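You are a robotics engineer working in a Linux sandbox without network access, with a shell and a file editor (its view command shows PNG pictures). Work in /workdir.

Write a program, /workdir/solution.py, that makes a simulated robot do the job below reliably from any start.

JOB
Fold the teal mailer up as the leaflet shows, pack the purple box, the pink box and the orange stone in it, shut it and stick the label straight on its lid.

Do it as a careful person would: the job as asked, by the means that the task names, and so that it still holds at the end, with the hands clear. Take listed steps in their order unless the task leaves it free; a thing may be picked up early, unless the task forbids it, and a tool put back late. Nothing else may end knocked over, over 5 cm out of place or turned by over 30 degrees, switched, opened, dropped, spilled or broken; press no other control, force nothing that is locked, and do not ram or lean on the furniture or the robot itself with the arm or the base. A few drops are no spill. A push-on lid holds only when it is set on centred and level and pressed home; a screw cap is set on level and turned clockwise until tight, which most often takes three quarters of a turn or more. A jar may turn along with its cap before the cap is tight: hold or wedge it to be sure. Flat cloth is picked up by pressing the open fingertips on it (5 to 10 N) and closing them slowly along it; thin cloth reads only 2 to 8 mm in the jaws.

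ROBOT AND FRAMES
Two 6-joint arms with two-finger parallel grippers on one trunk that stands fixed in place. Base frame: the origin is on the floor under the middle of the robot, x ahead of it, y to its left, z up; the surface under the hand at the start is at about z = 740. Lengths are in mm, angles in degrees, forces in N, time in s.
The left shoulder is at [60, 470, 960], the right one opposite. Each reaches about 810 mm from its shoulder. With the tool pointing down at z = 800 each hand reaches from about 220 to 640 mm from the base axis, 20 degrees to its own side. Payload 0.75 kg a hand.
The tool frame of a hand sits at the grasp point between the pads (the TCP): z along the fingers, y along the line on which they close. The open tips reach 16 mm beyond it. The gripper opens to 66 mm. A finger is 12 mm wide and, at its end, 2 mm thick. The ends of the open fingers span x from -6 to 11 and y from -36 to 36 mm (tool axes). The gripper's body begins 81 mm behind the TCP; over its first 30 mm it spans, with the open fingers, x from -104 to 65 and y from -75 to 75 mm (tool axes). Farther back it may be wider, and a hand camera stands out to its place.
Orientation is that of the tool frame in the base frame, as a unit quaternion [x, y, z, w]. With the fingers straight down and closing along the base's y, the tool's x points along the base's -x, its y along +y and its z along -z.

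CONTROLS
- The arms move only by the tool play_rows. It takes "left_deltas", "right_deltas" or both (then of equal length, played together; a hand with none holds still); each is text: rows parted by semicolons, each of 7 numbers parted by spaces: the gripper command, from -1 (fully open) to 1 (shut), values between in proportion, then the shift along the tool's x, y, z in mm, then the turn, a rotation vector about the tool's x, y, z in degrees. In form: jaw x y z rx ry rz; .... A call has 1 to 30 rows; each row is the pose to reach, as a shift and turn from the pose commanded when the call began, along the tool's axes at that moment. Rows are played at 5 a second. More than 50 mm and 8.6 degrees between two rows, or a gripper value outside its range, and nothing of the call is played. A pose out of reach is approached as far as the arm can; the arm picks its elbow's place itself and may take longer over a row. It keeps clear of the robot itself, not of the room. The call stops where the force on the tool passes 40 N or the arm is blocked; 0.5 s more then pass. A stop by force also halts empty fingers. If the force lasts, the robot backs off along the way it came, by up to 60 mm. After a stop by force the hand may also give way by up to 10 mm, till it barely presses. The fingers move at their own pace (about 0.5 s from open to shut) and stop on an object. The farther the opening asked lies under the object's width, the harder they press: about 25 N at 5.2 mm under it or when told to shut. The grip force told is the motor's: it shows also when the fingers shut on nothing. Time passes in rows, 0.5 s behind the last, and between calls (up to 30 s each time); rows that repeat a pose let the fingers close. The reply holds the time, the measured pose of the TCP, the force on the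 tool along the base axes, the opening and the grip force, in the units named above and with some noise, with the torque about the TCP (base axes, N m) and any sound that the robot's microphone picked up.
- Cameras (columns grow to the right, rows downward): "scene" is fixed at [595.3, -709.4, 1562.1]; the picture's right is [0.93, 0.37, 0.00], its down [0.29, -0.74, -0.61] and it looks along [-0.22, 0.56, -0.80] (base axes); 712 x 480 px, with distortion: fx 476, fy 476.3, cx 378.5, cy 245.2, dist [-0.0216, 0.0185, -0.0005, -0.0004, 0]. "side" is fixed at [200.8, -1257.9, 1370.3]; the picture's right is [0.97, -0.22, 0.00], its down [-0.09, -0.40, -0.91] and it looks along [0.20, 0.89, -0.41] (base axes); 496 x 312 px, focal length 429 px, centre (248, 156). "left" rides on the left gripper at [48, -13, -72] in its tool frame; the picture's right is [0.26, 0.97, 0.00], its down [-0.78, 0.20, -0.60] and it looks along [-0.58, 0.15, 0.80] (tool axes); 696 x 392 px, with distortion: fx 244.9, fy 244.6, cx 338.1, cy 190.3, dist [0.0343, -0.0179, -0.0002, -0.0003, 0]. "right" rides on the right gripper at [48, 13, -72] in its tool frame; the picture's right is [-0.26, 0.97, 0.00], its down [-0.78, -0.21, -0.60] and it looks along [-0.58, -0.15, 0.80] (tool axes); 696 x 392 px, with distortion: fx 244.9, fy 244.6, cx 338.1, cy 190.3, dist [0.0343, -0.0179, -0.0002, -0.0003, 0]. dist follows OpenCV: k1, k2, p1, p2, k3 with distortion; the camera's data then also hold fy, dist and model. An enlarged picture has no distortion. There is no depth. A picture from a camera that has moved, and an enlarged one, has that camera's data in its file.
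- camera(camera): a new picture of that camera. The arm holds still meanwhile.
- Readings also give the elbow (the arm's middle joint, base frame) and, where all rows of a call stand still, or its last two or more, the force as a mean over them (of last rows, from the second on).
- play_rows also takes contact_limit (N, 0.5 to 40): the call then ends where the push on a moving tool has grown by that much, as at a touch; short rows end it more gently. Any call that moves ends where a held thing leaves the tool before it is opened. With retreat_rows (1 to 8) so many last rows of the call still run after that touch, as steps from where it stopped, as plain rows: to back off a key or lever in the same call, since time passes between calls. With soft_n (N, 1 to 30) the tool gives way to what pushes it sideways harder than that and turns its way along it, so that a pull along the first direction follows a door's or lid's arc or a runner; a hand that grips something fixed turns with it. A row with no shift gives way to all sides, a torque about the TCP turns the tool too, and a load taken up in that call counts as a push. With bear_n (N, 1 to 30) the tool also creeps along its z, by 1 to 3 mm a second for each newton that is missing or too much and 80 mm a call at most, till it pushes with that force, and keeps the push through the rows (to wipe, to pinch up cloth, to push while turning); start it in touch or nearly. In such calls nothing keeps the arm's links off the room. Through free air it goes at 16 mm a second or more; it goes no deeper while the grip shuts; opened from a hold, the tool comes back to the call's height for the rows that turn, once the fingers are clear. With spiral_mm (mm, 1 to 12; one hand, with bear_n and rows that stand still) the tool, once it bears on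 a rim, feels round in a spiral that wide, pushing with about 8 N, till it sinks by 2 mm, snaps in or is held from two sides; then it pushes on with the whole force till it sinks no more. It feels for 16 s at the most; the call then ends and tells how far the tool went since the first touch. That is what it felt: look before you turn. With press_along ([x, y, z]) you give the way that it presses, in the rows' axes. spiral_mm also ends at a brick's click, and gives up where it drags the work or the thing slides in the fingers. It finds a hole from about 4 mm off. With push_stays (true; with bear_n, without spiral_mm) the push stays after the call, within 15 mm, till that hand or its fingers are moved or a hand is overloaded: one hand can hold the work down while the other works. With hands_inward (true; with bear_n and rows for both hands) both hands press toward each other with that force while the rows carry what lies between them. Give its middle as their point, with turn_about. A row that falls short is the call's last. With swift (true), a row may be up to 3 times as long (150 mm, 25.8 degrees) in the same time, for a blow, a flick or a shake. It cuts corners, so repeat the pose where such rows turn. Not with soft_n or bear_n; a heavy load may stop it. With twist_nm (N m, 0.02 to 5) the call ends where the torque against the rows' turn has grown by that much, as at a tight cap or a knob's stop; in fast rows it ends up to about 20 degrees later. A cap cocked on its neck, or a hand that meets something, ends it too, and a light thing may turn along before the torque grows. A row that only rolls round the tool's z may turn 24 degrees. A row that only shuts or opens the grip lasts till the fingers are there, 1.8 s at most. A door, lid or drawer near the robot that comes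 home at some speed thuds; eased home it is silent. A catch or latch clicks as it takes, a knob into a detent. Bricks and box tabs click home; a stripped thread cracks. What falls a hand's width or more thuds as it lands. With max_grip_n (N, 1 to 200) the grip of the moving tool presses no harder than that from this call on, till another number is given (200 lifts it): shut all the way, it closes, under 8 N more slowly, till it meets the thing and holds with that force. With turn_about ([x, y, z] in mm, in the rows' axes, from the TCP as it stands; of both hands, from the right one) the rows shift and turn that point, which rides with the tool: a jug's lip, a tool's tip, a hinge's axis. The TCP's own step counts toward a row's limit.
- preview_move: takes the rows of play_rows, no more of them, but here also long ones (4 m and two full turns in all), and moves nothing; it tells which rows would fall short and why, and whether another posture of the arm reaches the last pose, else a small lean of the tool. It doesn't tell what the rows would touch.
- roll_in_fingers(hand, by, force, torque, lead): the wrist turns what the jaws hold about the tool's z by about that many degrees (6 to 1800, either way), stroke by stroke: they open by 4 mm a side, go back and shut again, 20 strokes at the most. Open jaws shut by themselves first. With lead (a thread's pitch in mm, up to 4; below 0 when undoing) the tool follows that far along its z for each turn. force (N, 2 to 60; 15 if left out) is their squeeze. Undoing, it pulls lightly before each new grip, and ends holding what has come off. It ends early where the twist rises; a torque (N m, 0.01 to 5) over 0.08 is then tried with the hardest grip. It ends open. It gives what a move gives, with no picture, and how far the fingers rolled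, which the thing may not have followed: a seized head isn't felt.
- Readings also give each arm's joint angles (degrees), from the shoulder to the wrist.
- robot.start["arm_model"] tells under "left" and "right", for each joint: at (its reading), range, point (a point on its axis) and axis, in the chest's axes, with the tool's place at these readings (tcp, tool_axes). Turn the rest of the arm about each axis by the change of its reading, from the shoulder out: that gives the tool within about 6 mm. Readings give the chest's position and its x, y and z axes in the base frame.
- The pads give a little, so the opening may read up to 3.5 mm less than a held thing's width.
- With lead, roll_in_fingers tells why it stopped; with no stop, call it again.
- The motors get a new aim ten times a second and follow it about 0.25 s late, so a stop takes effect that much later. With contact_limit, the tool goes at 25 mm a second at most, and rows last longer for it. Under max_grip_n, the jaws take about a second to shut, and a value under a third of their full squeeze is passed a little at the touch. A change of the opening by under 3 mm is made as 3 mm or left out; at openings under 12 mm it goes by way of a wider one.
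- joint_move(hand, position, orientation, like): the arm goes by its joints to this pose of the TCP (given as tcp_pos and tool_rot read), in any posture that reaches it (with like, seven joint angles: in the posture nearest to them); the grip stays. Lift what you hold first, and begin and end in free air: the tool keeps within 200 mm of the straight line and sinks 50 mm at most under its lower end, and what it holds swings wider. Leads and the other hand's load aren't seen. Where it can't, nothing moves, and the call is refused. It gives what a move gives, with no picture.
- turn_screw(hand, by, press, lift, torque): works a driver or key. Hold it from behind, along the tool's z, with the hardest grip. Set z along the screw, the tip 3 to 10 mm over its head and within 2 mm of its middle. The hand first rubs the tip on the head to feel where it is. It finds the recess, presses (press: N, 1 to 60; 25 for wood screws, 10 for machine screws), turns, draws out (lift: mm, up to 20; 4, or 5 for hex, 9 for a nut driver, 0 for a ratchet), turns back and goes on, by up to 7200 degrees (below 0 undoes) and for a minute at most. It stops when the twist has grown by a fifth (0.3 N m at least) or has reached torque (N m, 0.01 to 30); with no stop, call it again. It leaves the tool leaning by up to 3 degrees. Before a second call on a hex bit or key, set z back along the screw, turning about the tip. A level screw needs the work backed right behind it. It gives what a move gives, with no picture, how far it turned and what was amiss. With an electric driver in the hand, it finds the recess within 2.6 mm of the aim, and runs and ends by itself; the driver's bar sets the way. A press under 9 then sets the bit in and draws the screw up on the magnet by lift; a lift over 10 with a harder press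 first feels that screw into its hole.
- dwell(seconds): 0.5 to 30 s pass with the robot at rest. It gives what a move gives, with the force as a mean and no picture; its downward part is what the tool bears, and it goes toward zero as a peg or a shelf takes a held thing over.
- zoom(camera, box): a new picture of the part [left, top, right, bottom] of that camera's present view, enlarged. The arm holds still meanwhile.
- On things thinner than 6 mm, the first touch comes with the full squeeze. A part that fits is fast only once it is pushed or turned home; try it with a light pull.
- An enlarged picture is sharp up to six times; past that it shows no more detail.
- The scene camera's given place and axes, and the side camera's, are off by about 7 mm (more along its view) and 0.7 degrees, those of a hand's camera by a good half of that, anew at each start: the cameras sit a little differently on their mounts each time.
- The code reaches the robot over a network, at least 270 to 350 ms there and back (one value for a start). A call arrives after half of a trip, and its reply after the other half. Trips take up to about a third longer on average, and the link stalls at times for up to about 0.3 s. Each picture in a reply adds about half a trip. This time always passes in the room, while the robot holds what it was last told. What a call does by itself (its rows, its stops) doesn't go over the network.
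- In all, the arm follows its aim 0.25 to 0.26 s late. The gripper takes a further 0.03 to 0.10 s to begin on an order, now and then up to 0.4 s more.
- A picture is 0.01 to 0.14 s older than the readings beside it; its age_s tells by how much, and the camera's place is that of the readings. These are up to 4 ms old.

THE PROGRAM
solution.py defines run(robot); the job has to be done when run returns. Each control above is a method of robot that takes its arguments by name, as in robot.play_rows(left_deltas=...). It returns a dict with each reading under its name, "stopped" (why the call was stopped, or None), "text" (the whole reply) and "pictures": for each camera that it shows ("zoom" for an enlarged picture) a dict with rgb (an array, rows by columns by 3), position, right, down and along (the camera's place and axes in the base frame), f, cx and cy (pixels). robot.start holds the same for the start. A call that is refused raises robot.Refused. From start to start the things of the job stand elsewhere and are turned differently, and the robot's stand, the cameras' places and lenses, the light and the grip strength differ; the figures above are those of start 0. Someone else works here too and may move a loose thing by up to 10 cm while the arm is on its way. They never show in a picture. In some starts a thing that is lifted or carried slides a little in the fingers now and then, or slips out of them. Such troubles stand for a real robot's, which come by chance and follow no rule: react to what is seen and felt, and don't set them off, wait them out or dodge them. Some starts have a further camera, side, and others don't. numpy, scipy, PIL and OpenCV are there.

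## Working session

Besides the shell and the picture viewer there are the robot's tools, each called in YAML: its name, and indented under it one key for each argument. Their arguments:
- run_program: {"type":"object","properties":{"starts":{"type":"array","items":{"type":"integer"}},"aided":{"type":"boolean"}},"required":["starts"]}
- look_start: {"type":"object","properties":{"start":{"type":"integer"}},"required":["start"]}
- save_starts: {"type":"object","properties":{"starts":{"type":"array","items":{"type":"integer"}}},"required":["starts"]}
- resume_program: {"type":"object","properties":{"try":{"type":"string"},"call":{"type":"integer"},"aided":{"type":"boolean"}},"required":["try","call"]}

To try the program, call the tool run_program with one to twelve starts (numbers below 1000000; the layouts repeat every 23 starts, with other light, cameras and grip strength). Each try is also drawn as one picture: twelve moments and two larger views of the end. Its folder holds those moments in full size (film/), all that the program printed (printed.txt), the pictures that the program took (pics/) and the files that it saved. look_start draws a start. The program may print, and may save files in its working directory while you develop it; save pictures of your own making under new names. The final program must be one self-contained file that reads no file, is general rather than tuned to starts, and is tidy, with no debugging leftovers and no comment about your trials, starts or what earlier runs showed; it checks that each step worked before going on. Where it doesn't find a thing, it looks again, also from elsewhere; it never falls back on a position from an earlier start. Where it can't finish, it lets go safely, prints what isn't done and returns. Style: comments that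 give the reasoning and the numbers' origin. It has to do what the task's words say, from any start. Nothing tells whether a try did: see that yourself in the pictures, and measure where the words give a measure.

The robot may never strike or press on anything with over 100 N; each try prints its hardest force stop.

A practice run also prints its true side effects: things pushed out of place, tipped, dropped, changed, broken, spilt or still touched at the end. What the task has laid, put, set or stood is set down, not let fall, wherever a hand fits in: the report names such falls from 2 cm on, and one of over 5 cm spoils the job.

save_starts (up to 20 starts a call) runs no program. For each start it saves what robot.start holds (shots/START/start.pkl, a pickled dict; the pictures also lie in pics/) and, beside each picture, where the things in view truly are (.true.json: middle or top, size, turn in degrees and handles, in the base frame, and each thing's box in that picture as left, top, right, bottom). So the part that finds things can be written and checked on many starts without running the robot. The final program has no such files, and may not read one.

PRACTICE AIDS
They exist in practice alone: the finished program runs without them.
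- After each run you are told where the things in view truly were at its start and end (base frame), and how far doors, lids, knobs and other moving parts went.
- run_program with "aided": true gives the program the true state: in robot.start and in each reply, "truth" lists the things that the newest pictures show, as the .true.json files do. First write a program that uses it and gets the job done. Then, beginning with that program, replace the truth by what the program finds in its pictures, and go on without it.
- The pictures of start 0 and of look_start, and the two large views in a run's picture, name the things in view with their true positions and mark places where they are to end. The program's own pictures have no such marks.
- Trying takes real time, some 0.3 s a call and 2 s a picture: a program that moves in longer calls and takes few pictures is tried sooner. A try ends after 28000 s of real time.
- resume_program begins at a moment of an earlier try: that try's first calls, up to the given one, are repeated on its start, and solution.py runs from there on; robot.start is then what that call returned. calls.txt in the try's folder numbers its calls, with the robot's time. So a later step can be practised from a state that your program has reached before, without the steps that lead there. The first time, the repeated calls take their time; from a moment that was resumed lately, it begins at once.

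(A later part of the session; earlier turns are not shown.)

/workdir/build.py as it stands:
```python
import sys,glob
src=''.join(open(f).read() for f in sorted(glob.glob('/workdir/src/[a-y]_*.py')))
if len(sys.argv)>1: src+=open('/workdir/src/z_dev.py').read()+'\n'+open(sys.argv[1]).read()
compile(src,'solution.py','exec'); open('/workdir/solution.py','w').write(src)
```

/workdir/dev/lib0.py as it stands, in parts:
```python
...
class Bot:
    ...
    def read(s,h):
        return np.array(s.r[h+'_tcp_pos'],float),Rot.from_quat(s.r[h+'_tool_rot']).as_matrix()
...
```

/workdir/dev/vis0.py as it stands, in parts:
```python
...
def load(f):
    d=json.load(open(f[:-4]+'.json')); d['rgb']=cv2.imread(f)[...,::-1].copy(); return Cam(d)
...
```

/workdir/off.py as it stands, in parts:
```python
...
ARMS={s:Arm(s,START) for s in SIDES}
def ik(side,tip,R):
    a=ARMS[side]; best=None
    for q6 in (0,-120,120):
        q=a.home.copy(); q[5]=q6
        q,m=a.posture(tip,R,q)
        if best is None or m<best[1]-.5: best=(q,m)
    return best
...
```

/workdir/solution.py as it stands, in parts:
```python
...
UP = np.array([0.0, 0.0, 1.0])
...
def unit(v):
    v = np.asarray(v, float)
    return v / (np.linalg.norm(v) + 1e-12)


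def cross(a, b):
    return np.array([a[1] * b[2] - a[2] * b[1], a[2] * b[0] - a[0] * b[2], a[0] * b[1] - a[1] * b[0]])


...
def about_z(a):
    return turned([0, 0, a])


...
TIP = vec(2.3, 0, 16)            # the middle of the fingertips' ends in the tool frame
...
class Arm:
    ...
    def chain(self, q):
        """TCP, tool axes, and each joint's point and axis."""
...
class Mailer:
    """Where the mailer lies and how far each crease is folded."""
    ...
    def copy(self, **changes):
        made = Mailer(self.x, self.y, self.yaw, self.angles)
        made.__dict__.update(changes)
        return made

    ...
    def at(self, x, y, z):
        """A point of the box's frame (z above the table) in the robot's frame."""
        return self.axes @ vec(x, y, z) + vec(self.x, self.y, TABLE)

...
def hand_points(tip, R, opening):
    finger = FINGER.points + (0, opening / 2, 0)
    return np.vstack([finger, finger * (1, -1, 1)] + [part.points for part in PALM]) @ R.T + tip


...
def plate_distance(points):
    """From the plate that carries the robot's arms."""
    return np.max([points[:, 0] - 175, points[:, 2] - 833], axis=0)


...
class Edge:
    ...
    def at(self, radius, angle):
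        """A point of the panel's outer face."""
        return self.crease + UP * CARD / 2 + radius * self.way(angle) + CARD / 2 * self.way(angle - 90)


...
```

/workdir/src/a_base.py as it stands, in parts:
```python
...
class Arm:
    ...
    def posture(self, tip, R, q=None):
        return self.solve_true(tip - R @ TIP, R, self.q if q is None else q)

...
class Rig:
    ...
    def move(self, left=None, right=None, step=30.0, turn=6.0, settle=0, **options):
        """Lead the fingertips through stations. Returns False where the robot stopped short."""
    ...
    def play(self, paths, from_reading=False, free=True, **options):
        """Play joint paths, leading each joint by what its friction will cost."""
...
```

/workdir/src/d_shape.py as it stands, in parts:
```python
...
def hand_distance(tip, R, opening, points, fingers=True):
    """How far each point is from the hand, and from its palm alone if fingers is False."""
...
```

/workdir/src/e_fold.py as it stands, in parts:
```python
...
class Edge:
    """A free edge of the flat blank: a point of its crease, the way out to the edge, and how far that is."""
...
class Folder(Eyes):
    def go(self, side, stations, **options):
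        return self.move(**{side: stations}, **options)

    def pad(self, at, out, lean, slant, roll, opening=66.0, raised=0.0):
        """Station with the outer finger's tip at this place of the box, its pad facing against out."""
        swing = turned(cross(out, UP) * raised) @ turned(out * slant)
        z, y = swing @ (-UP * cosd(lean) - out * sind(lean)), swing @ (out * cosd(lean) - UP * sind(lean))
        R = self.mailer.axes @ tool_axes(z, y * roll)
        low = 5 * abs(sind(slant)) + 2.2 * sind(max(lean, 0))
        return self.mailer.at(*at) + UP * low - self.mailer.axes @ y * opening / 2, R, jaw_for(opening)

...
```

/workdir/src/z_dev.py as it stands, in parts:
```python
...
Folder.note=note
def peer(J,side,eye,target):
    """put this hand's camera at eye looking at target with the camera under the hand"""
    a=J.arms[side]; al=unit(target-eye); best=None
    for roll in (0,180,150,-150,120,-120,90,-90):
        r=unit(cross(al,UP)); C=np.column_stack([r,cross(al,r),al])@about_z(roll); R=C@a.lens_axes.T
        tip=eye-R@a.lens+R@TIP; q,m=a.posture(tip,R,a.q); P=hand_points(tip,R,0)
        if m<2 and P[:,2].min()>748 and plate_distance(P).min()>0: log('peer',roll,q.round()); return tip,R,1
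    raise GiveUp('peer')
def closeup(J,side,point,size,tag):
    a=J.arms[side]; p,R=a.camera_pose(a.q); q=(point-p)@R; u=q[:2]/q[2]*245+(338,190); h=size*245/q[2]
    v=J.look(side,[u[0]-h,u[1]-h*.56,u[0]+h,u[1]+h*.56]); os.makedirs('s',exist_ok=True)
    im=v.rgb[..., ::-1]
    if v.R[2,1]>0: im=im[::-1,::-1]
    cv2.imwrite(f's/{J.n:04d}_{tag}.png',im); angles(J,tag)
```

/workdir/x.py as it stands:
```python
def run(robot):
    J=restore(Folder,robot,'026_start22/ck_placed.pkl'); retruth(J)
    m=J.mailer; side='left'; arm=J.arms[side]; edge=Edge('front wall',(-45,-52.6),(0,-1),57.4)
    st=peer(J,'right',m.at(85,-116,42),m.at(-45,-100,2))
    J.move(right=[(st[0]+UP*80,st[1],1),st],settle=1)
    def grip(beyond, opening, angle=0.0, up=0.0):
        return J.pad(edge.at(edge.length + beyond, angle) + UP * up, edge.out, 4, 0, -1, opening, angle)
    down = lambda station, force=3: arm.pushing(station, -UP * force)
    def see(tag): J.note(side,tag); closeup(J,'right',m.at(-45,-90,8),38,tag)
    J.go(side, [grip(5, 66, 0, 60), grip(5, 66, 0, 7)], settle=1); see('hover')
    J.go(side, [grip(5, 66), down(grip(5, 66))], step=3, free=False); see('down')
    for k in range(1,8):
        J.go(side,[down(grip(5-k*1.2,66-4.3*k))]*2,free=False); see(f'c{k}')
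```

View /workdir/m.png

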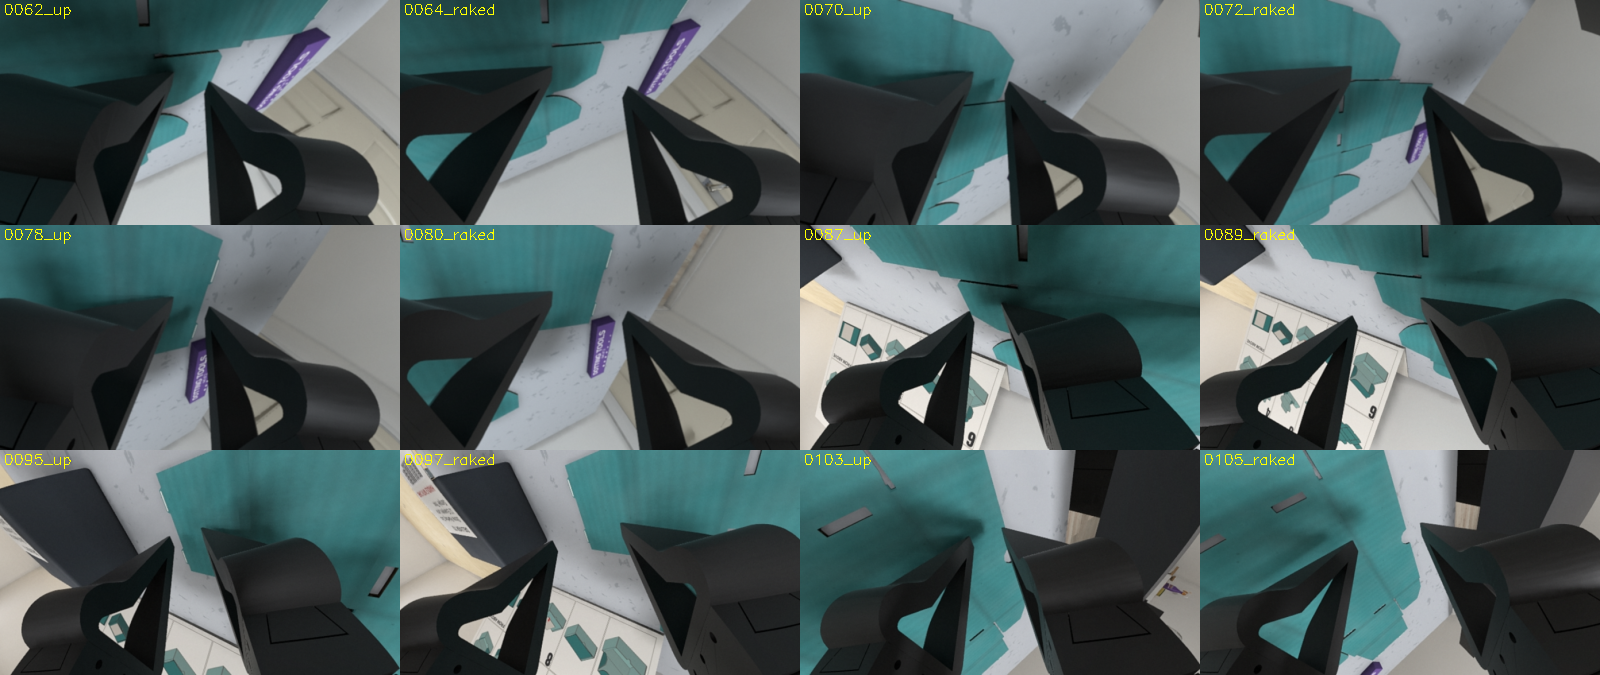

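```bash
cd /workdir; cat > dry.py <<'E'
"""dry run of solution.py on an ideal robot (no physics): catches crashes and reach problems"""
import runpy,pickle,sys,os,numpy as np,shutil
from scipy.spatial.transform import Rotation
shutil.rmtree('/tmp/dry',ignore_errors=True); os.makedirs('/tmp/dry'); os.chdir('/tmp/dry')
G=runpy.run_path('/workdir/solution.py'); G=G['run'].__globals__
START=pickle.load(open('/workdir/shots/%s/start.pkl'%(sys.argv[1] if len(sys.argv)>1 else 22),'rb'))
class Fake:
    Refused=RuntimeError; start=START; dry=True
jobs=[]
def call(self,name,**k):
    self.n=getattr(self,'n',0)+1; r=dict(START,stopped=None,text=''); r.pop('truth',None)
    if name in('camera','zoom'): r['pictures']=dict(r['pictures'],zoom=r['pictures'][k['camera']])
    for t in ('left_deltas','right_deltas'):
        if t in k:
            rows=np.array([[float(v) for v in x.split()] for x in k[t].split(';')]); assert len(rows)<=30
            self.rows=getattr(self,'rows',0)+len(rows)
    self.reply=r; return r
G['Rig'].call=call
send=G['Rig'].send
def send2(self,rows,options):
    ok=send(self,rows,options)
    for s in rows:
        a=self.arms[s]; a.q=a.q_aim.copy(); a.way=np.zeros(6); a.tcp,a.tcp_axes=a.chain(a.q)[:2]; a.opening=max(33*(1-a.jaw),2.4)
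    return ok
G['Rig'].send=send2
G['angles']=lambda *a,**k:None
G['DRY']=True
try: G['run'](Fake()); print('dry run ok')
finally:
    if '-v' in sys.argv: print(open('log.txt').read())
E
cat > t.py <<'E'
exec(open('off.py').read())
m=Mailer(391,-5,-88); a=ARMS['right']
for e in [(85,-116,42),(85,-116,55),(85,-100,50),(100,-100,60),(120,-100,60)]:
  eye=m.at(*e); al=unit(m.at(-45,-100,2)-eye)
  for roll in range(0,360,30):
    r=unit(cross(al,UP)); C=np.column_stack([r,cross(al,r),al])@about_z(roll); R=C@a.lens_axes.T
    tip=eye-R@a.lens+R@TIP; q,miss=ik('right',tip,R); P=hand_points(tip,R,0)
    if P[:,2].min()>735: print(e,roll,q.round(),round(miss),round(P[:,2].min()),round(plate_distance(P).min()))
E
python3 t.py
```

```text
(85, -116, 42) 150 [  65.   38.  113. -163.   15.  109.] 0 738 0
(85, -116, 42) 180 [  58.   38.  107.   84.   16. -121.] 0 736 26
(85, -116, 42) 210 [ 51.  43. 100.  74.  38. -93.] 0 737 49
(85, -116, 55) 120 [  71.   40.  116. -141.   35.   68.] 0 739 -37
(85, -116, 55) 150 [  66.   36.  112. -135.    8.   80.] 0 744 0
(85, -116, 55) 180 [ 59.  37. 105.  54.  17. -91.] 0 742 26
(85, -116, 55) 210 [ 51.  42.  98.  63.  38. -80.] 0 743 49
(85, -116, 55) 240 [ 46.  49.  93.  74.  56. -69.] 0 736 74
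(85, -100, 50) 150 [ 63.  37. 112.  -8.  -9. -55.] 0 741 8
(85, -100, 50) 180 [  56.   38.  103.   61.   22. -105.] 0 739 37
(85, -100, 50) 210 [ 50.  44.  94.  60.  44. -84.] 0 740 63
(100, -100, 60) 120 [  67.   38.  121. -160.   34.   77.] 0 744 -32
(100, -100, 60) 150 [ 62.  34. 114.  -9.  -7. -55.] 0 749 14
(100, -100, 60) 180 [  55.   36.  105.   57.   22. -102.] 0 747 38
(100, -100, 60) 210 [ 49.  42.  96.  58.  45. -83.] 0 748 64
(100, -100, 60) 240 [ 43.  50.  89.  67.  63. -68.] 0 741 87
(120, -100, 60) 120 [  65.   37.  125. -166.   39.   82.] 0 745 -29
(120, -100, 60) 150 [ 60.  32. 119. -16. -13. -49.] 0 753 15
(120, -100, 60) 180 [  53.   34.  111.   69.   22. -117.] 0 750 38
(120, -100, 60) 210 [ 46.  40. 101.  63.  45. -91.] 0 751 64
(120, -100, 60) 240 [ 41.  48.  94.  69.  64. -74.] 0 741 88
```

```bash
cd /workdir; python3 - <<'E'
s=open('src/z_dev.py').read()
a=s.index('def peer('); b=s.index('def closeup(')
s=s[:a]+'''def peer(J,side,eye,target,roll,q0):
    a=J.arms[side]; al=unit(target-eye)
    r=unit(cross(al,UP)); C=np.column_stack([r,cross(al,r),al])@about_z(roll); R=C@a.lens_axes.T
    tip=eye-R@a.lens+R@TIP; q,m=a.posture(tip+UP*100,R,np.array(q0,float)); assert m<2
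    J.play({side:[(a.q_aim+(q-a.q_aim)*f,1) for f in np.linspace(0,1,30)[1:]]}); J.go(side,[(tip,R)],settle=1)
'''+s[b:]
open('src/z_dev.py','w').write(s)
s=open('x.py').read()
s=s.replace("""st=peer(J,'right',m.at(85,-116,42),m.at(-45,-100,2))
    J.move(right=[(st[0]+UP*80,st[1],1),st],settle=1)""","peer(J,'right',m.at(110,-100,64),m.at(-45,-100,2),210,[47,41,98,60,45,-87])")
open('x.py','w').write(s)
E
python3 build.py x.py; python3 dry.py 22 -v | cut -c1-200
```

```text
dry run ok
59 hover A [ -45.  -115.     7.2] B [-45.  -49.2  11.8] F [2.1 3.1 0. ] o 66.0 0.1 other 4
61 down A [ -47.  -116.3   -3.2] B [-47.1 -50.4   1.1] F [2.1 3.1 0. ] o 66.0 0.1 other 4
63 c1 A [ -47.  -115.1   -3.2] B [-47.  -53.5   0.8] F [2.1 3.1 0. ] o 61.7 0.1 other 4
65 c2 A [ -47.  -113.9   -3.2] B [-47.  -56.6   0.5] F [2.1 3.1 0. ] o 57.4 0.1 other 4
67 c3 A [ -47.  -112.7   -3.2] B [-47.  -59.7   0.2] F [2.1 3.1 0. ] o 53.1 0.1 other 4
69 c4 A [ -47.  -111.4   -3.2] B [-47.  -62.8  -0.1] F [2.1 3.1 0. ] o 48.8 0.1 other 4
71 c5 A [ -47.  -110.2   -3.3] B [-47.  -65.8  -0.4] F [2.1 3.1 0. ] o 44.5 0.1 other 4
73 c6 A [ -47.  -109.    -3.3] B [-47.  -68.9  -0.6] F [2.1 3.1 0. ] o 40.2 0.1 other 4
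75 c7 A [ -47.  -107.8   -3.3] B [-47.  -72.   -0.9] F [2.1 3.1 0. ] o 35.900000000000006 0.1 other 4
```

resume_program:
  try: "runs/026_start22"
  call: 56
  aided: true

```text
start 22: the program ran to its end; ended at 144 s after 22 calls; force stops 0; side effects: parcel front is still touched; picture: runs/032_start22/film.png
truly, at the start (base frame, mm): teal mailer middle [352.0, -22.0, 741.0], turned -92.0 degrees; purple box middle [481.0, 242.0, 748.0], turned -166.0 degrees; teal mailer inside top [356.0, -22.0, 743.0], turned -92.0 degrees; pink box middle [259.0, -388.0, 748.0], turned -93.0 degrees; orange stone middle [404.0, -512.0, 749.0], turned -100.0 degrees; label middle [342.0, -363.0, 815.0], turned -90.0 degrees; label feeder middle [379.0, -364.0, 777.0], turned -90.0 degrees; teal mailer right inner wall middle [347.0, -209.0, 741.0], turned to 0.0 degrees (shut 90.0, open 0.0); teal mailer front wall middle [271.0, -20.0, 741.0], turned to -0.0 degrees (shut 90.0, open 0.0); teal mailer right wall top middle [348.0, -177.0, 741.0], turned to 0.0 degrees (shut 90.0, open 0.0); teal mailer left front ear middle [275.0, 93.0, 741.0], turned to -0.0 degrees (shut 90.0, open 0.0); teal mailer left outer wall middle [355.0, 100.0, 741.0], turned to -0.0 degrees (shut 90.0, open 0.0); teal mailer right outer wall middle [349.0, -145.0, 741.0], turned to -0.0 degrees (shut 90.0, open 0.0); teal mailer left wall top middle [356.0, 133.0, 741.0], turned to 0.0 degrees (shut 90.0, open 0.0); teal mailer right front ear middle [269.0, -133.0, 741.0], turned to -0.0 degrees (shut 90.0, open 0.0); teal mailer back wall middle [434.0, -24.0, 741.0], turned to -0.0 degrees (shut 90.0, open 0.0)
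truly, at the end (base frame, mm): teal mailer middle [391.0, -5.0, 742.0], turned -88.0 degrees; purple box middle [481.0, 242.0, 748.0], turned -166.0 degrees; teal mailer inside top [395.0, -5.0, 743.0], turned -88.0 degrees; pink box middle [259.0, -388.0, 748.0], turned -93.0 degrees; orange stone middle [404.0, -512.0, 749.0], turned -100.0 degrees; label middle [342.0, -363.0, 815.0], turned -90.0 degrees; teal mailer front wall middle [310.0, -8.0, 741.0], turned to -0.0 degrees (shut 90.0, open 0.0); teal mailer right front ear middle [315.0, -121.0, 742.0], turned to 0.0 degrees (shut 90.0, open 0.0); teal mailer left front ear middle [307.0, 105.0, 742.0], turned to 0.0 degrees (shut 90.0, open 0.0); teal mailer right outer wall middle [396.0, -128.0, 741.0], turned to 0.0 degrees (shut 90.0, open 0.0); teal mailer left outer wall middle [387.0, 117.0, 742.0], turned to 0.0 degrees (shut 90.0, open 0.0); teal mailer right wall top middle [397.0, -160.0, 741.0], turned to 0.0 degrees (shut 90.0, open 0.0); teal mailer left wall top middle [386.0, 150.0, 742.0], turned to 0.0 degrees (shut 90.0, open 0.0); teal mailer back wall middle [473.0, -2.0, 742.0], turned to -0.0 degrees (shut 90.0, open 0.0); teal mailer right inner wall middle [398.0, -192.0, 742.0], turned to 0.0 degrees (shut 90.0, open 0.0); teal mailer left inner wall middle [384.0, 181.0, 742.0], turned to -0.0 degrees (shut 90.0, open 0.0)
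truly, parts that move: teal mailer right inner wall turns from 90 (shut) to 0 (open) degrees: 0 at the start, 0 to 0 on the way, 0 at the end; teal mailer front wall turns from 90 (shut) to 0 (open) degrees: -0 at the start, -0 to -0 on the way, -0 at the end; teal mailer right wall top turns from 90 (shut) to 0 (open) degrees: 0 at the start, 0 to 0 on the way, 0 at the end; teal mailer left front ear turns from 90 (shut) to 0 (open) degrees: -0 at the start, -0 to -0 on the way, 0 at the end; teal mailer left outer wall turns from 90 (shut) to 0 (open) degrees: -0 at the start, -0 to -0 on the way, 0 at the end; teal mailer right outer wall turns from 90 (shut) to 0 (open) degrees: -0 at the start, -0 to -0 on the way, 0 at the end; teal mailer left wall top turns from 90 (shut) to 0 (open) degrees: 0 at the start, 0 to 0 on the way, 0 at the end; teal mailer right front ear turns from 90 (shut) to 0 (open) degrees: -0 at the start, -0 to -0 on the way, 0 at the end
```

```bash
cd /workdir; ./L 3 560
```

```text
/workdir/runs/032_start22
61 hover A [ -34.6 -114.3   15.9] B [-34.  -48.5  21.5] F [-7.5 -5.1 15.7] o 66.0 0.1 other 14
62 hover T: [391.0, -5.0, 742.0] -88.0 0 {}
63 down A [ -30.1 -112.    13.1] B [-29.4 -46.3  19.2] F [ 3.  -0.4 22.4] o 66.0 0.0 other 15
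64 down T: [391.0, -5.0, 742.0] -88.0 0 {}
65 c1 A [ -29.8 -111.7   12.9] B [-29.7 -50.   18.2] F [-0.1 -1.2 23.3] o 62.0 0.0 other 13
66 c1 T: [391.0, -5.0, 742.0] -88.0 0 {}
67 c2 A [ -29.3 -109.9   12.1] B [-29.7 -53.1  17.1] F [ 2.   1.2 25.2] o 57.0 0.1 other 12
68 c2 T: [391.0, -5.0, 742.0] -88.0 0 {}
69 c3 A [ -30.  -109.5   12.3] B [-30.7 -56.7  16.6] F [-1.  -0.7 24.9] o 53.0 0.1 other 11
70 c3 T: [391.0, -5.0, 742.0] -88.0 0 {}
71 c4 A [ -29.5 -108.1   12.5] B [-30.4 -59.3  16.4] F [ 3.   2.1 24.5] o 49.0 0.1 other 9
72 c4 T: [391.0, -5.0, 742.0] -88.0 0 {}
73 c5 A [ -29.3 -105.5   12.3] B [-30.3 -61.6  16.1] F [ 0.1  0.7 25.4] o 44.0 0.0 other 11
74 c5 T: [391.0, -5.0, 742.0] -88.0 0 {}
75 c6 A [ -29.5 -104.    12.7] B [-30.4 -64.2  15.8] F [ 1.7  2.1 25. ] o 40.0 0.1 other 10
76 c6 T: [391.0, -5.0, 742.0] -88.0 0 {}
77 c7 A [ -29.7 -102.3   12.4] B [-30.6 -66.5  15.3] F [ 3.5  1.9 25.5] o 36.0 0.1 other 11
78 c7 T: [391.0, -5.0, 742.0] -88.0 0 {}
```

View /workdir/m.png

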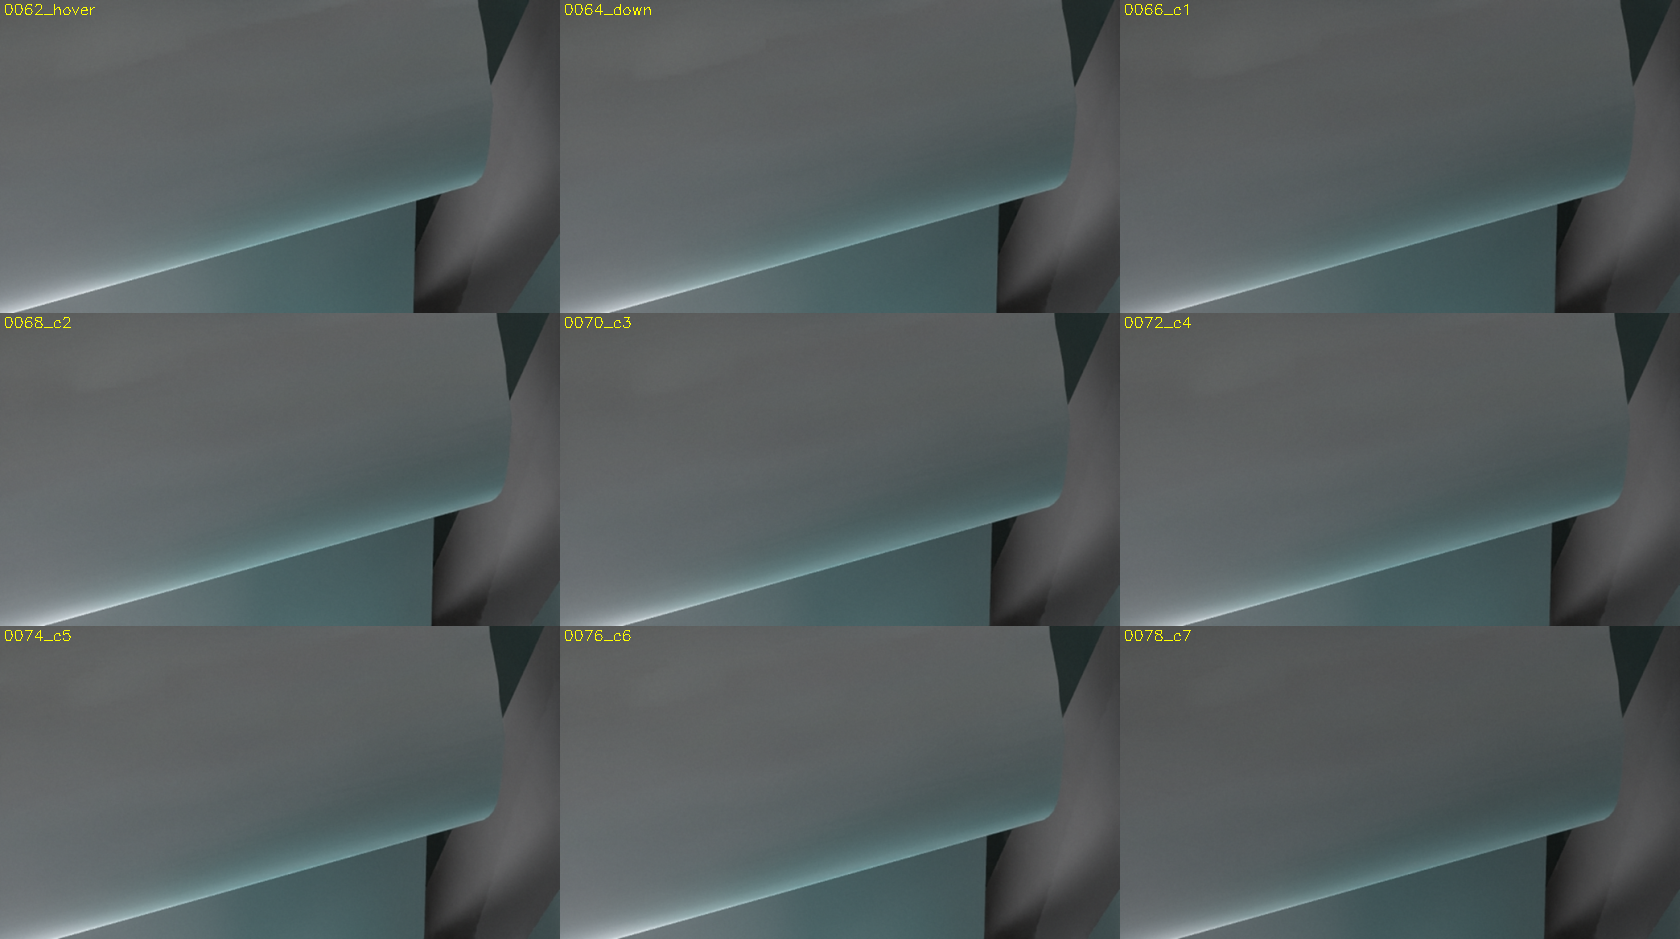

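```bash
cd /workdir; cat > t.py <<'E'
exec(open('off.py').read())
m=Mailer(391,-5,-88); a=ARMS['right']
J=Folder.__new__(Folder); J.mailer=m
edge=Edge('front wall',(-45,-52.6),(0,-1),57.4)
for e in [(110,-100,64),(130,-100,64),(130,-100,50),(150,-100,55)]:
 for roll in (170,195,210):
  eye=m.at(*e); al=unit(m.at(-45,-100,2)-eye)
  r=unit(cross(al,UP)); C=np.column_stack([r,cross(al,r),al])@about_z(roll); R=C@a.lens_axes.T
  tip=eye-R@a.lens+R@TIP; q,miss=ik('right',tip,R); P=hand_points(tip,R,66)
  out=[]
  for rl in (1,-1):
    s=J.pad(edge.at(62,0),edge.out,4,0,rl); out.append((round(hand_distance(s[0],s[1],66,P).min()),ik('left',*s[:2])[0].round()))
  print(e,roll,q.round(),round(P[:,2].min()),round(plate_distance(P).min()),out)
E
python3 t.py
```

```text
(110, -100, 64) 170 [  57.   33.  111.   65.   14. -117.] 742 28 [(0, array([ 62.,  43.,  83.,  -5.,  52., 156.])), (-20, array([ 62.,  44.,  82.,  -5.,  52., -23.]))]
(110, -100, 64) 195 [ 51.  37. 103.  56.  34. -93.] 748 53 [(-10, array([ 62.,  43.,  83.,  -5.,  52., 156.])), (-14, array([ 62.,  44.,  82.,  -5.,  52., -23.]))]
(110, -100, 64) 210 [ 48.  40.  98.  58.  45. -84.] 741 64 [(-5, array([ 62.,  43.,  83.,  -5.,  52., 156.])), (-25, array([ 62.,  44.,  82.,  -5.,  52., -23.]))]
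(130, -100, 64) 170 [  54.   31.  116.   84.   15. -138.] 745 29 [(13, array([ 62.,  43.,  83.,  -5.,  52., 156.])), (-15, array([ 62.,  44.,  82.,  -5.,  52., -23.]))]
(130, -100, 64) 195 [  49.   35.  108.   63.   34. -102.] 751 54 [(13, array([ 62.,  43.,  83.,  -5.,  52., 156.])), (-5, array([ 62.,  44.,  82.,  -5.,  52., -23.]))]
(130, -100, 64) 210 [ 45.  38. 103.  63.  45. -91.] 744 65 [(18, array([ 62.,  43.,  83.,  -5.,  52., 156.])), (-23, array([ 62.,  44.,  82.,  -5.,  52., -23.]))]
(130, -100, 50) 170 [  53.   33.  117.  106.   18. -160.] 736 29 [(20, array([ 62.,  43.,  83.,  -5.,  52., 156.])), (-10, array([ 62.,  44.,  82.,  -5.,  52., -23.]))]
(130, -100, 50) 195 [  48.   37.  109.   74.   35. -114.] 744 54 [(14, array([ 62.,  43.,  83.,  -5.,  52., 156.])), (-10, array([ 62.,  44.,  82.,  -5.,  52., -23.]))]
(130, -100, 50) 210 [  45.   40.  104.   70.   46. -101.] 737 65 [(20, array([ 62.,  43.,  83.,  -5.,  52., 156.])), (-22, array([ 62.,  44.,  82.,  -5.,  52., -23.]))]
(150, -100, 55) 170 [  51.   31.  121.  107.   20. -164.] 742 30 [(30, array([ 62.,  43.,  83.,  -5.,  52., 156.])), (-6, array([ 62.,  44.,  82.,  -5.,  52., -23.]))]
(150, -100, 55) 195 [  45.   34.  113.   75.   35. -117.] 749 54 [(28, array([ 62.,  43.,  83.,  -5.,  52., 156.])), (-5, array([ 62.,  44.,  82.,  -5.,  52., -23.]))]
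(150, -100, 55) 210 [  42.   38.  108.   70.   46. -103.] 742 65 [(27, array([ 62.,  43.,  83.,  -5.,  52., 156.])), (-12, array([ 62.,  44.,  82.,  -5.,  52., -23.]))]
```

```bash
cd /workdir; sed -i 's/m.at(110,-100,64),m.at(-45,-100,2),210,\[47,41,98,60,45,-87\]/m.at(145,-100,60),m.at(-45,-100,2),195,[46,35,112,70,35,-110]/; s/edge.out, 4, 0, -1, opening/edge.out, 4, 0, 1, opening/' x.py; sed -i 's/(a.q_aim+(q-a.q_aim)\*f,1)/(a.q_aim+(q-a.q_aim)*f,-1)/' src/z_dev.py; python3 build.py x.py; python3 dry.py 22
```

```text
dry run ok
```

resume_program:
  try: "runs/026_start22"
  call: 56
  aided: true

```text
start 22: the program ran to its end; ended at 144 s after 22 calls; force stops 0; side effects: parcel front is still touched; picture: runs/033_start22/film.png
truly, at the start (base frame, mm): teal mailer middle [352.0, -22.0, 741.0], turned -92.0 degrees; purple box middle [481.0, 242.0, 748.0], turned -166.0 degrees; teal mailer inside top [356.0, -22.0, 743.0], turned -92.0 degrees; pink box middle [259.0, -388.0, 748.0], turned -93.0 degrees; orange stone middle [404.0, -512.0, 749.0], turned -100.0 degrees; label middle [342.0, -363.0, 815.0], turned -90.0 degrees; label feeder middle [379.0, -364.0, 777.0], turned -90.0 degrees; teal mailer right inner wall middle [347.0, -209.0, 741.0], turned to 0.0 degrees (shut 90.0, open 0.0); teal mailer front wall middle [271.0, -20.0, 741.0], turned to -0.0 degrees (shut 90.0, open 0.0); teal mailer right wall top middle [348.0, -177.0, 741.0], turned to 0.0 degrees (shut 90.0, open 0.0); teal mailer left front ear middle [275.0, 93.0, 741.0], turned to -0.0 degrees (shut 90.0, open 0.0); teal mailer left outer wall middle [355.0, 100.0, 741.0], turned to -0.0 degrees (shut 90.0, open 0.0); teal mailer right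 outer wall middle [349.0, -145.0, 741.0], turned to -0.0 degrees (shut 90.0, open 0.0); teal mailer left wall top middle [356.0, 133.0, 741.0], turned to 0.0 degrees (shut 90.0, open 0.0); teal mailer right front ear middle [269.0, -133.0, 741.0], turned to -0.0 degrees (shut 90.0, open 0.0); teal mailer back wall middle [434.0, -24.0, 741.0], turned to -0.0 degrees (shut 90.0, open 0.0)
truly, at the end (base frame, mm): teal mailer middle [389.0, -5.0, 742.0], turned -88.0 degrees; purple box middle [481.0, 242.0, 748.0], turned -166.0 degrees; teal mailer inside top [393.0, -5.0, 743.0], turned -88.0 degrees; pink box middle [259.0, -388.0, 748.0], turned -93.0 degrees; orange stone middle [404.0, -512.0, 749.0], turned -100.0 degrees; label middle [342.0, -363.0, 815.0], turned -90.0 degrees; teal mailer front wall middle [308.0, -8.0, 741.0], turned to -0.0 degrees (shut 90.0, open 0.0); teal mailer right front ear middle [313.0, -121.0, 742.0], turned to 0.0 degrees (shut 90.0, open 0.0); teal mailer left front ear middle [305.0, 105.0, 742.0], turned to 0.0 degrees (shut 90.0, open 0.0); teal mailer right outer wall middle [394.0, -127.0, 742.0], turned to 0.0 degrees (shut 90.0, open 0.0); teal mailer left outer wall middle [385.0, 117.0, 742.0], turned to 0.0 degrees (shut 90.0, open 0.0); teal mailer right wall top middle [395.0, -160.0, 742.0], turned to 0.0 degrees (shut 90.0, open 0.0); teal mailer left wall top middle [383.0, 150.0, 742.0], turned to -0.0 degrees (shut 90.0, open 0.0); teal mailer right inner wall middle [396.0, -191.0, 742.0], turned to 0.0 degrees (shut 90.0, open 0.0); teal mailer left inner wall middle [382.0, 182.0, 742.0], turned to -0.0 degrees (shut 90.0, open 0.0); teal mailer back wall middle [471.0, -2.0, 742.0], turned to -0.0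 degrees (shut 90.0, open 0.0)
truly, parts that move: teal mailer right inner wall turns from 90 (shut) to 0 (open) degrees: 0 at the start, 0 to 0 on the way, 0 at the end; teal mailer front wall turns from 90 (shut) to 0 (open) degrees: -0 at the start, -0 to -0 on the way, -0 at the end; teal mailer right wall top turns from 90 (shut) to 0 (open) degrees: 0 at the start, 0 to 0 on the way, 0 at the end; teal mailer left front ear turns from 90 (shut) to 0 (open) degrees: -0 at the start, -0 to -0 on the way, 0 at the end; teal mailer left outer wall turns from 90 (shut) to 0 (open) degrees: -0 at the start, -0 to -0 on the way, 0 at the end; teal mailer right outer wall turns from 90 (shut) to 0 (open) degrees: -0 at the start, -0 to -0 on the way, 0 at the end; teal mailer left wall top turns from 90 (shut) to 0 (open) degrees: 0 at the start, 0 to 0 on the way, -0 at the end; teal mailer right front ear turns from 90 (shut) to 0 (open) degrees: -0 at the start, -0 to -0 on the way, 0 at the end
```

```bash
cd /workdir; ./L 3 560
```

```text
/workdir/runs/033_start22
61 hover A [ -44.2 -114.     5.1] B [-44.1 -48.1   9.7] F [-2.7 -0.9 -0.2] o 66.0 0.1 other 2
62 hover T: [391.0, -5.0, 742.0] -88.0 0 {}
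63 down A [ -43.4 -113.     0.5] B [-43.1 -47.2   5.5] F [ 1.6  1.3 18. ] o 66.0 0.0 other 1
64 down T: [391.0, -5.0, 742.0] -88.0 0 {}
65 c1 A [ -43.8 -113.     0.3] B [-43.5 -51.6   4.9] F [ 0.4  0.5 16.8] o 61.6 0.1 other 2
66 c1 T: [391.0, -5.0, 742.0] -88.0 0 {}
67 c2 A [ -44.2 -113.4    0. ] B [-43.9 -55.9   4.1] F [-1.4  1.  20.8] o 57.6 0.3 other 1
68 c2 T: [391.0, -5.0, 742.0] -88.0 0 {}
69 c3 A [ -44.6 -113.2   -0.2] B [-44.1 -59.7   3.7] F [-1.6 -0.4 21. ] o 53.6 0.5 other 1
70 c3 T: [391.0, -5.0, 742.0] -88.0 0 {}
71 c4 A [ -44.7 -114.2   -0.1] B [-44.2 -65.5   3. ] F [-3.6 -1.6 21.6] o 48.8 0.3 other 1
72 c4 T: [391.0, -5.0, 742.0] -88.0 0 {}
73 c5 A [ -45.  -114.1   -0.3] B [-44.2 -69.    2.5] F [-3.1 -2.  21.5] o 45.2 1.4 other 1
74 c5 T: [391.0, -5.0, 742.0] -88.0 0 {}
75 c6 A [ -45.1 -113.6   -0.1] B [-44.3 -72.5   2.5] F [-2.7 -2.6 23.9] o 41.2 3.5 other 2
76 c6 T: [389.0, -5.0, 742.0] -88.0 0 {}
77 c7 A [ -44.1 -112.9   -0.3] B [-43.2 -73.4   2.4] F [-3.8 -2.8 23.6] o 39.6 11.0 other 1
78 c7 T: [389.0, -5.0, 742.0] -88.0 0 {}
```

View /workdir/m.png

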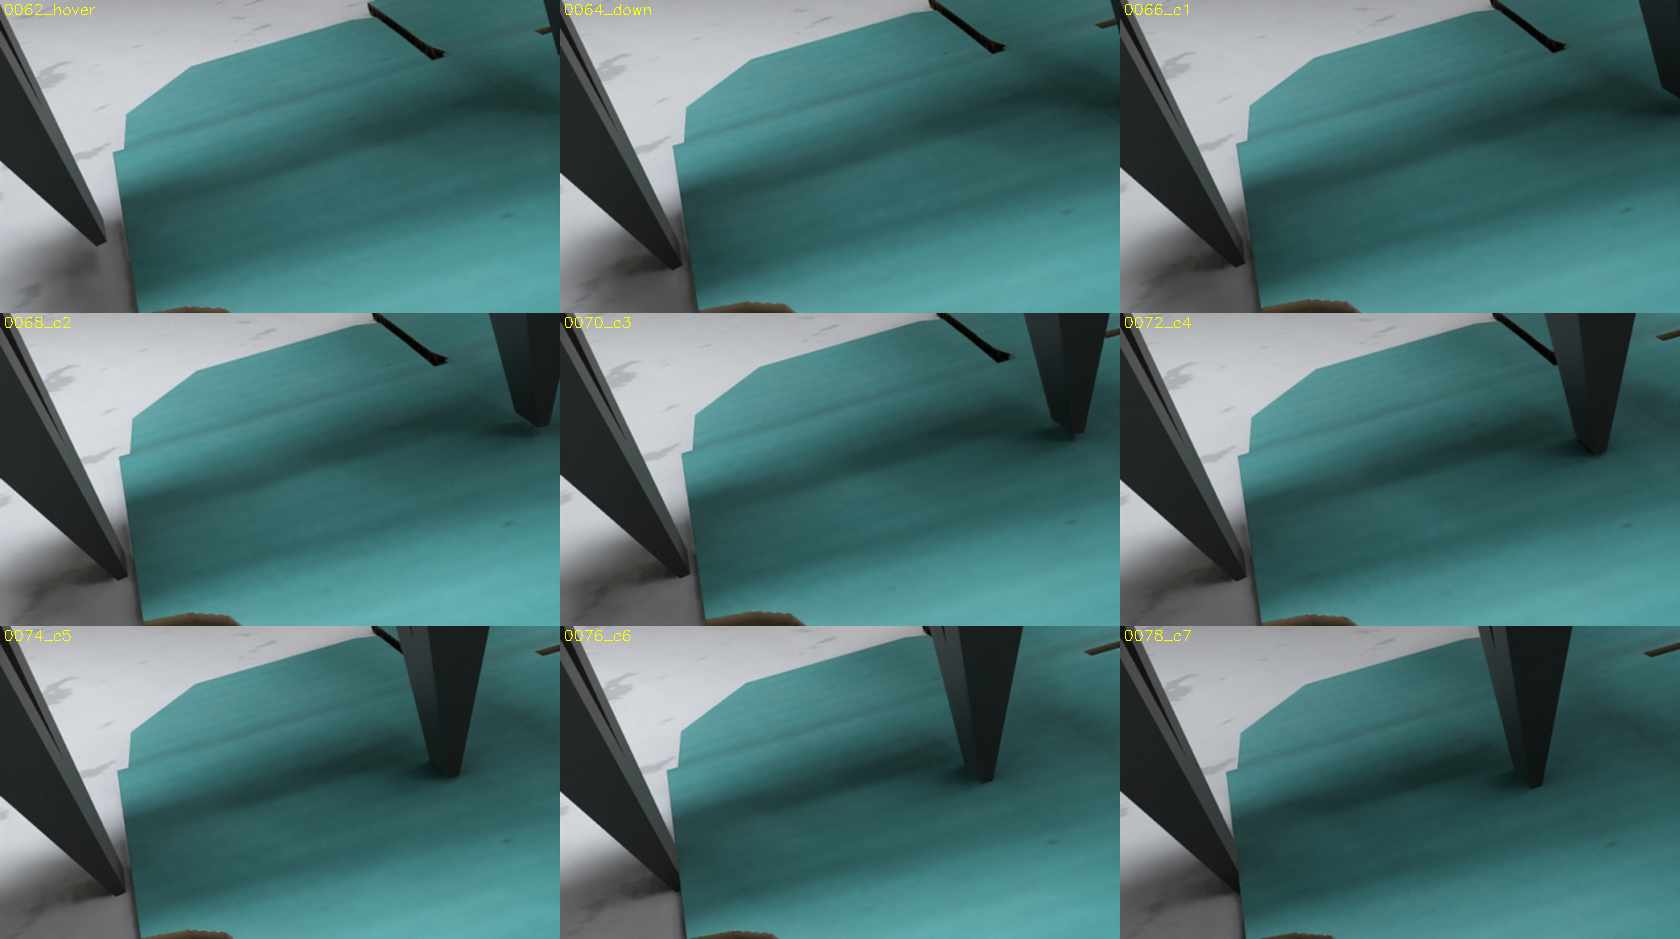

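```bash
cd /workdir; python3 - <<'E'
s=open('x.py').read()
a=s.index("    J.go(side, [grip(5, 66, 0, 60)")
s=s[:a]+'''    J.go(side, [grip(4, 56, 0, 60), grip(4, 56, 0, 7)], settle=1)
    J.go(side, [grip(4, 56), down(grip(4, 56))], step=3, free=False); see('down')
    J.go(side,[down(grip(2,o)) for o in (52,48,44)]+[down(grip(2,40))[:2]+(1,)]*4,free=False,max_grip_n=9); see('in')
    o=arm.opening
    for a in (2,4,7,11,16,23,32):
        J.go(side,[down(grip(2,o,a),4)[:2]],free=False,turn=3); see(f'a{a}')
'''
s=s.replace("m.at(-45,-90,8),38","m.at(-45,-85,14),45")
open('x.py','w').write(s)
E
python3 build.py x.py; python3 dry.py 22
```

```text
dry run ok
```

resume_program:
  try: "runs/026_start22"
  call: 56
  aided: true

```text
start 22: the program ran to its end; ended at 147 s after 23 calls; force stops 0; side effects: none; picture: runs/034_start22/film.png
truly, at the start (base frame, mm): teal mailer middle [352.0, -22.0, 741.0], turned -92.0 degrees; purple box middle [481.0, 242.0, 748.0], turned -166.0 degrees; teal mailer inside top [356.0, -22.0, 743.0], turned -92.0 degrees; pink box middle [259.0, -388.0, 748.0], turned -93.0 degrees; orange stone middle [404.0, -512.0, 749.0], turned -100.0 degrees; label middle [342.0, -363.0, 815.0], turned -90.0 degrees; label feeder middle [379.0, -364.0, 777.0], turned -90.0 degrees; teal mailer right inner wall middle [347.0, -209.0, 741.0], turned to 0.0 degrees (shut 90.0, open 0.0); teal mailer front wall middle [271.0, -20.0, 741.0], turned to -0.0 degrees (shut 90.0, open 0.0); teal mailer right wall top middle [348.0, -177.0, 741.0], turned to 0.0 degrees (shut 90.0, open 0.0); teal mailer left front ear middle [275.0, 93.0, 741.0], turned to -0.0 degrees (shut 90.0, open 0.0); teal mailer left outer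 wall middle [355.0, 100.0, 741.0], turned to -0.0 degrees (shut 90.0, open 0.0); teal mailer right outer wall middle [349.0, -145.0, 741.0], turned to -0.0 degrees (shut 90.0, open 0.0); teal mailer left wall top middle [356.0, 133.0, 741.0], turned to 0.0 degrees (shut 90.0, open 0.0); teal mailer right front ear middle [269.0, -133.0, 741.0], turned to -0.0 degrees (shut 90.0, open 0.0); teal mailer back wall middle [434.0, -24.0, 741.0], turned to -0.0 degrees (shut 90.0, open 0.0)
truly, at the end (base frame, mm): teal mailer middle [376.0, 0.0, 742.0], turned -88.0 degrees; purple box middle [481.0, 242.0, 748.0], turned -166.0 degrees; teal mailer inside top [380.0, 0.0, 743.0], turned -88.0 degrees; pink box middle [259.0, -388.0, 748.0], turned -93.0 degrees; orange stone middle [404.0, -512.0, 749.0], turned -100.0 degrees; label middle [342.0, -363.0, 815.0], turned -90.0 degrees; teal mailer front wall middle [295.0, -3.0, 742.0], turned to -0.0 degrees (shut 90.0, open 0.0); teal mailer right front ear middle [300.0, -116.0, 742.0], turned to 0.0 degrees (shut 90.0, open 0.0); teal mailer left front ear middle [292.0, 109.0, 742.0], turned to 0.0 degrees (shut 90.0, open 0.0); teal mailer left outer wall middle [371.0, 122.0, 742.0], turned to 0.0 degrees (shut 90.0, open 0.0); teal mailer right outer wall middle [381.0, -123.0, 742.0], turned to 0.0 degrees (shut 90.0, open 0.0); teal mailer right wall top middle [382.0, -155.0, 742.0], turned to 0.0 degrees (shut 90.0, open 0.0); teal mailer left wall top middle [370.0, 155.0, 742.0], turned to 0.0 degrees (shut 90.0, open 0.0); teal mailer right inner wall middle [383.0, -187.0, 742.0], turned to 0.0 degrees (shut 90.0, open 0.0); teal mailer back wall middle [458.0, 3.0, 742.0], turned to -0.0 degrees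 (shut 90.0, open 0.0); teal mailer left inner wall middle [369.0, 186.0, 742.0], turned to 0.0 degrees (shut 90.0, open 0.0)
truly, parts that move: teal mailer right inner wall turns from 90 (shut) to 0 (open) degrees: 0 at the start, 0 to 0 on the way, 0 at the end; teal mailer front wall turns from 90 (shut) to 0 (open) degrees: -0 at the start, -0 to 2.9 on the way, -0 at the end; teal mailer right wall top turns from 90 (shut) to 0 (open) degrees: 0 at the start, 0 to 0 on the way, 0 at the end; teal mailer left front ear turns from 90 (shut) to 0 (open) degrees: -0 at the start, -0 to -0 on the way, 0 at the end; teal mailer left outer wall turns from 90 (shut) to 0 (open) degrees: -0 at the start, -0 to -0 on the way, 0 at the end; teal mailer right outer wall turns from 90 (shut) to 0 (open) degrees: -0 at the start, -0 to -0 on the way, 0 at the end; teal mailer left wall top turns from 90 (shut) to 0 (open) degrees: 0 at the start, 0 to 0 on the way, 0 at the end; teal mailer right front ear turns from 90 (shut) to 0 (open) degrees: -0 at the start, -0 to -0 on the way, 0 at the end
```

```bash
cd /workdir; ./L 3 500
```

```text
/workdir/runs/034_start22
62 down A [ -43.6 -114.4    0.8] B [-43.1 -58.5   4.5] F [-2.2 -0.1 18.9] o 56.0 0.1 other 2
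63 down T: [391.0, -5.0, 742.0] -88.0 0 {}
64 in A [ -44.9 -113.8   -0.1] B [-45.  -74.4   2.5] F [2.4 0.8 5.6] o 39.4 8.1 other 2
65 in T: [389.0, -5.0, 742.0] -88.0 0 {}
66 a2 A [ -44.5 -114.7    2.2] B [-44.5 -75.3   3.5] F [-6.5 -3.6 15.2] o 39.4 8.8 other 1
67 a2 T: [389.0, -5.0, 742.0] -88.0 0 {}
68 a4 A [ -44.4 -114.     3.6] B [-44.4 -76.    3.5] F [-6.4 -4.  13.1] o 38.0 8.9 other 2
69 a4 T: [389.0, -5.0, 742.0] -88.0 0 {}
70 a7 A [ -44.4 -113.7    6.6] B [-44.3 -75.8   4.5] F [-6.4 -3.8 13.5] o 38.0 8.4 other 3
71 a7 T: [389.0, -5.0, 742.0] -88.0 0 {'front': 3}
72 a11 A [ -46.2 -102.6    7. ] B [-46.1 -78.8   3.9] F [-0.4  0.7  6.5] o 24.0 0.1 other 1
73 a11 T: [385.0, -3.0, 742.0] -88.0 0 {}
74 a16 A [-50.5 -90.7   3.7] B [-50.5 -90.7   3.7] F [-5.6 -2.4  3.7] o 0.0 22.9 other 1
75 a16 T: [377.0, 0.0, 742.0] -88.0 0 {}
76 a23 A [-51.3 -91.2   5.4] B [-51.3 -91.2   5.4] F [-6.  -3.8  1.4] o 0.0 22.6 other 1
77 a23 T: [376.0, 0.0, 742.0] -88.0 0 {}
78 a32 A [-51.5 -87.4  10.3] B [-51.5 -87.4  10.3] F [-6.7 -4.5  1.6] o 0.0 22.3 other 2
79 a32 T: [376.0, 0.0, 742.0] -88.0 0 {}
```

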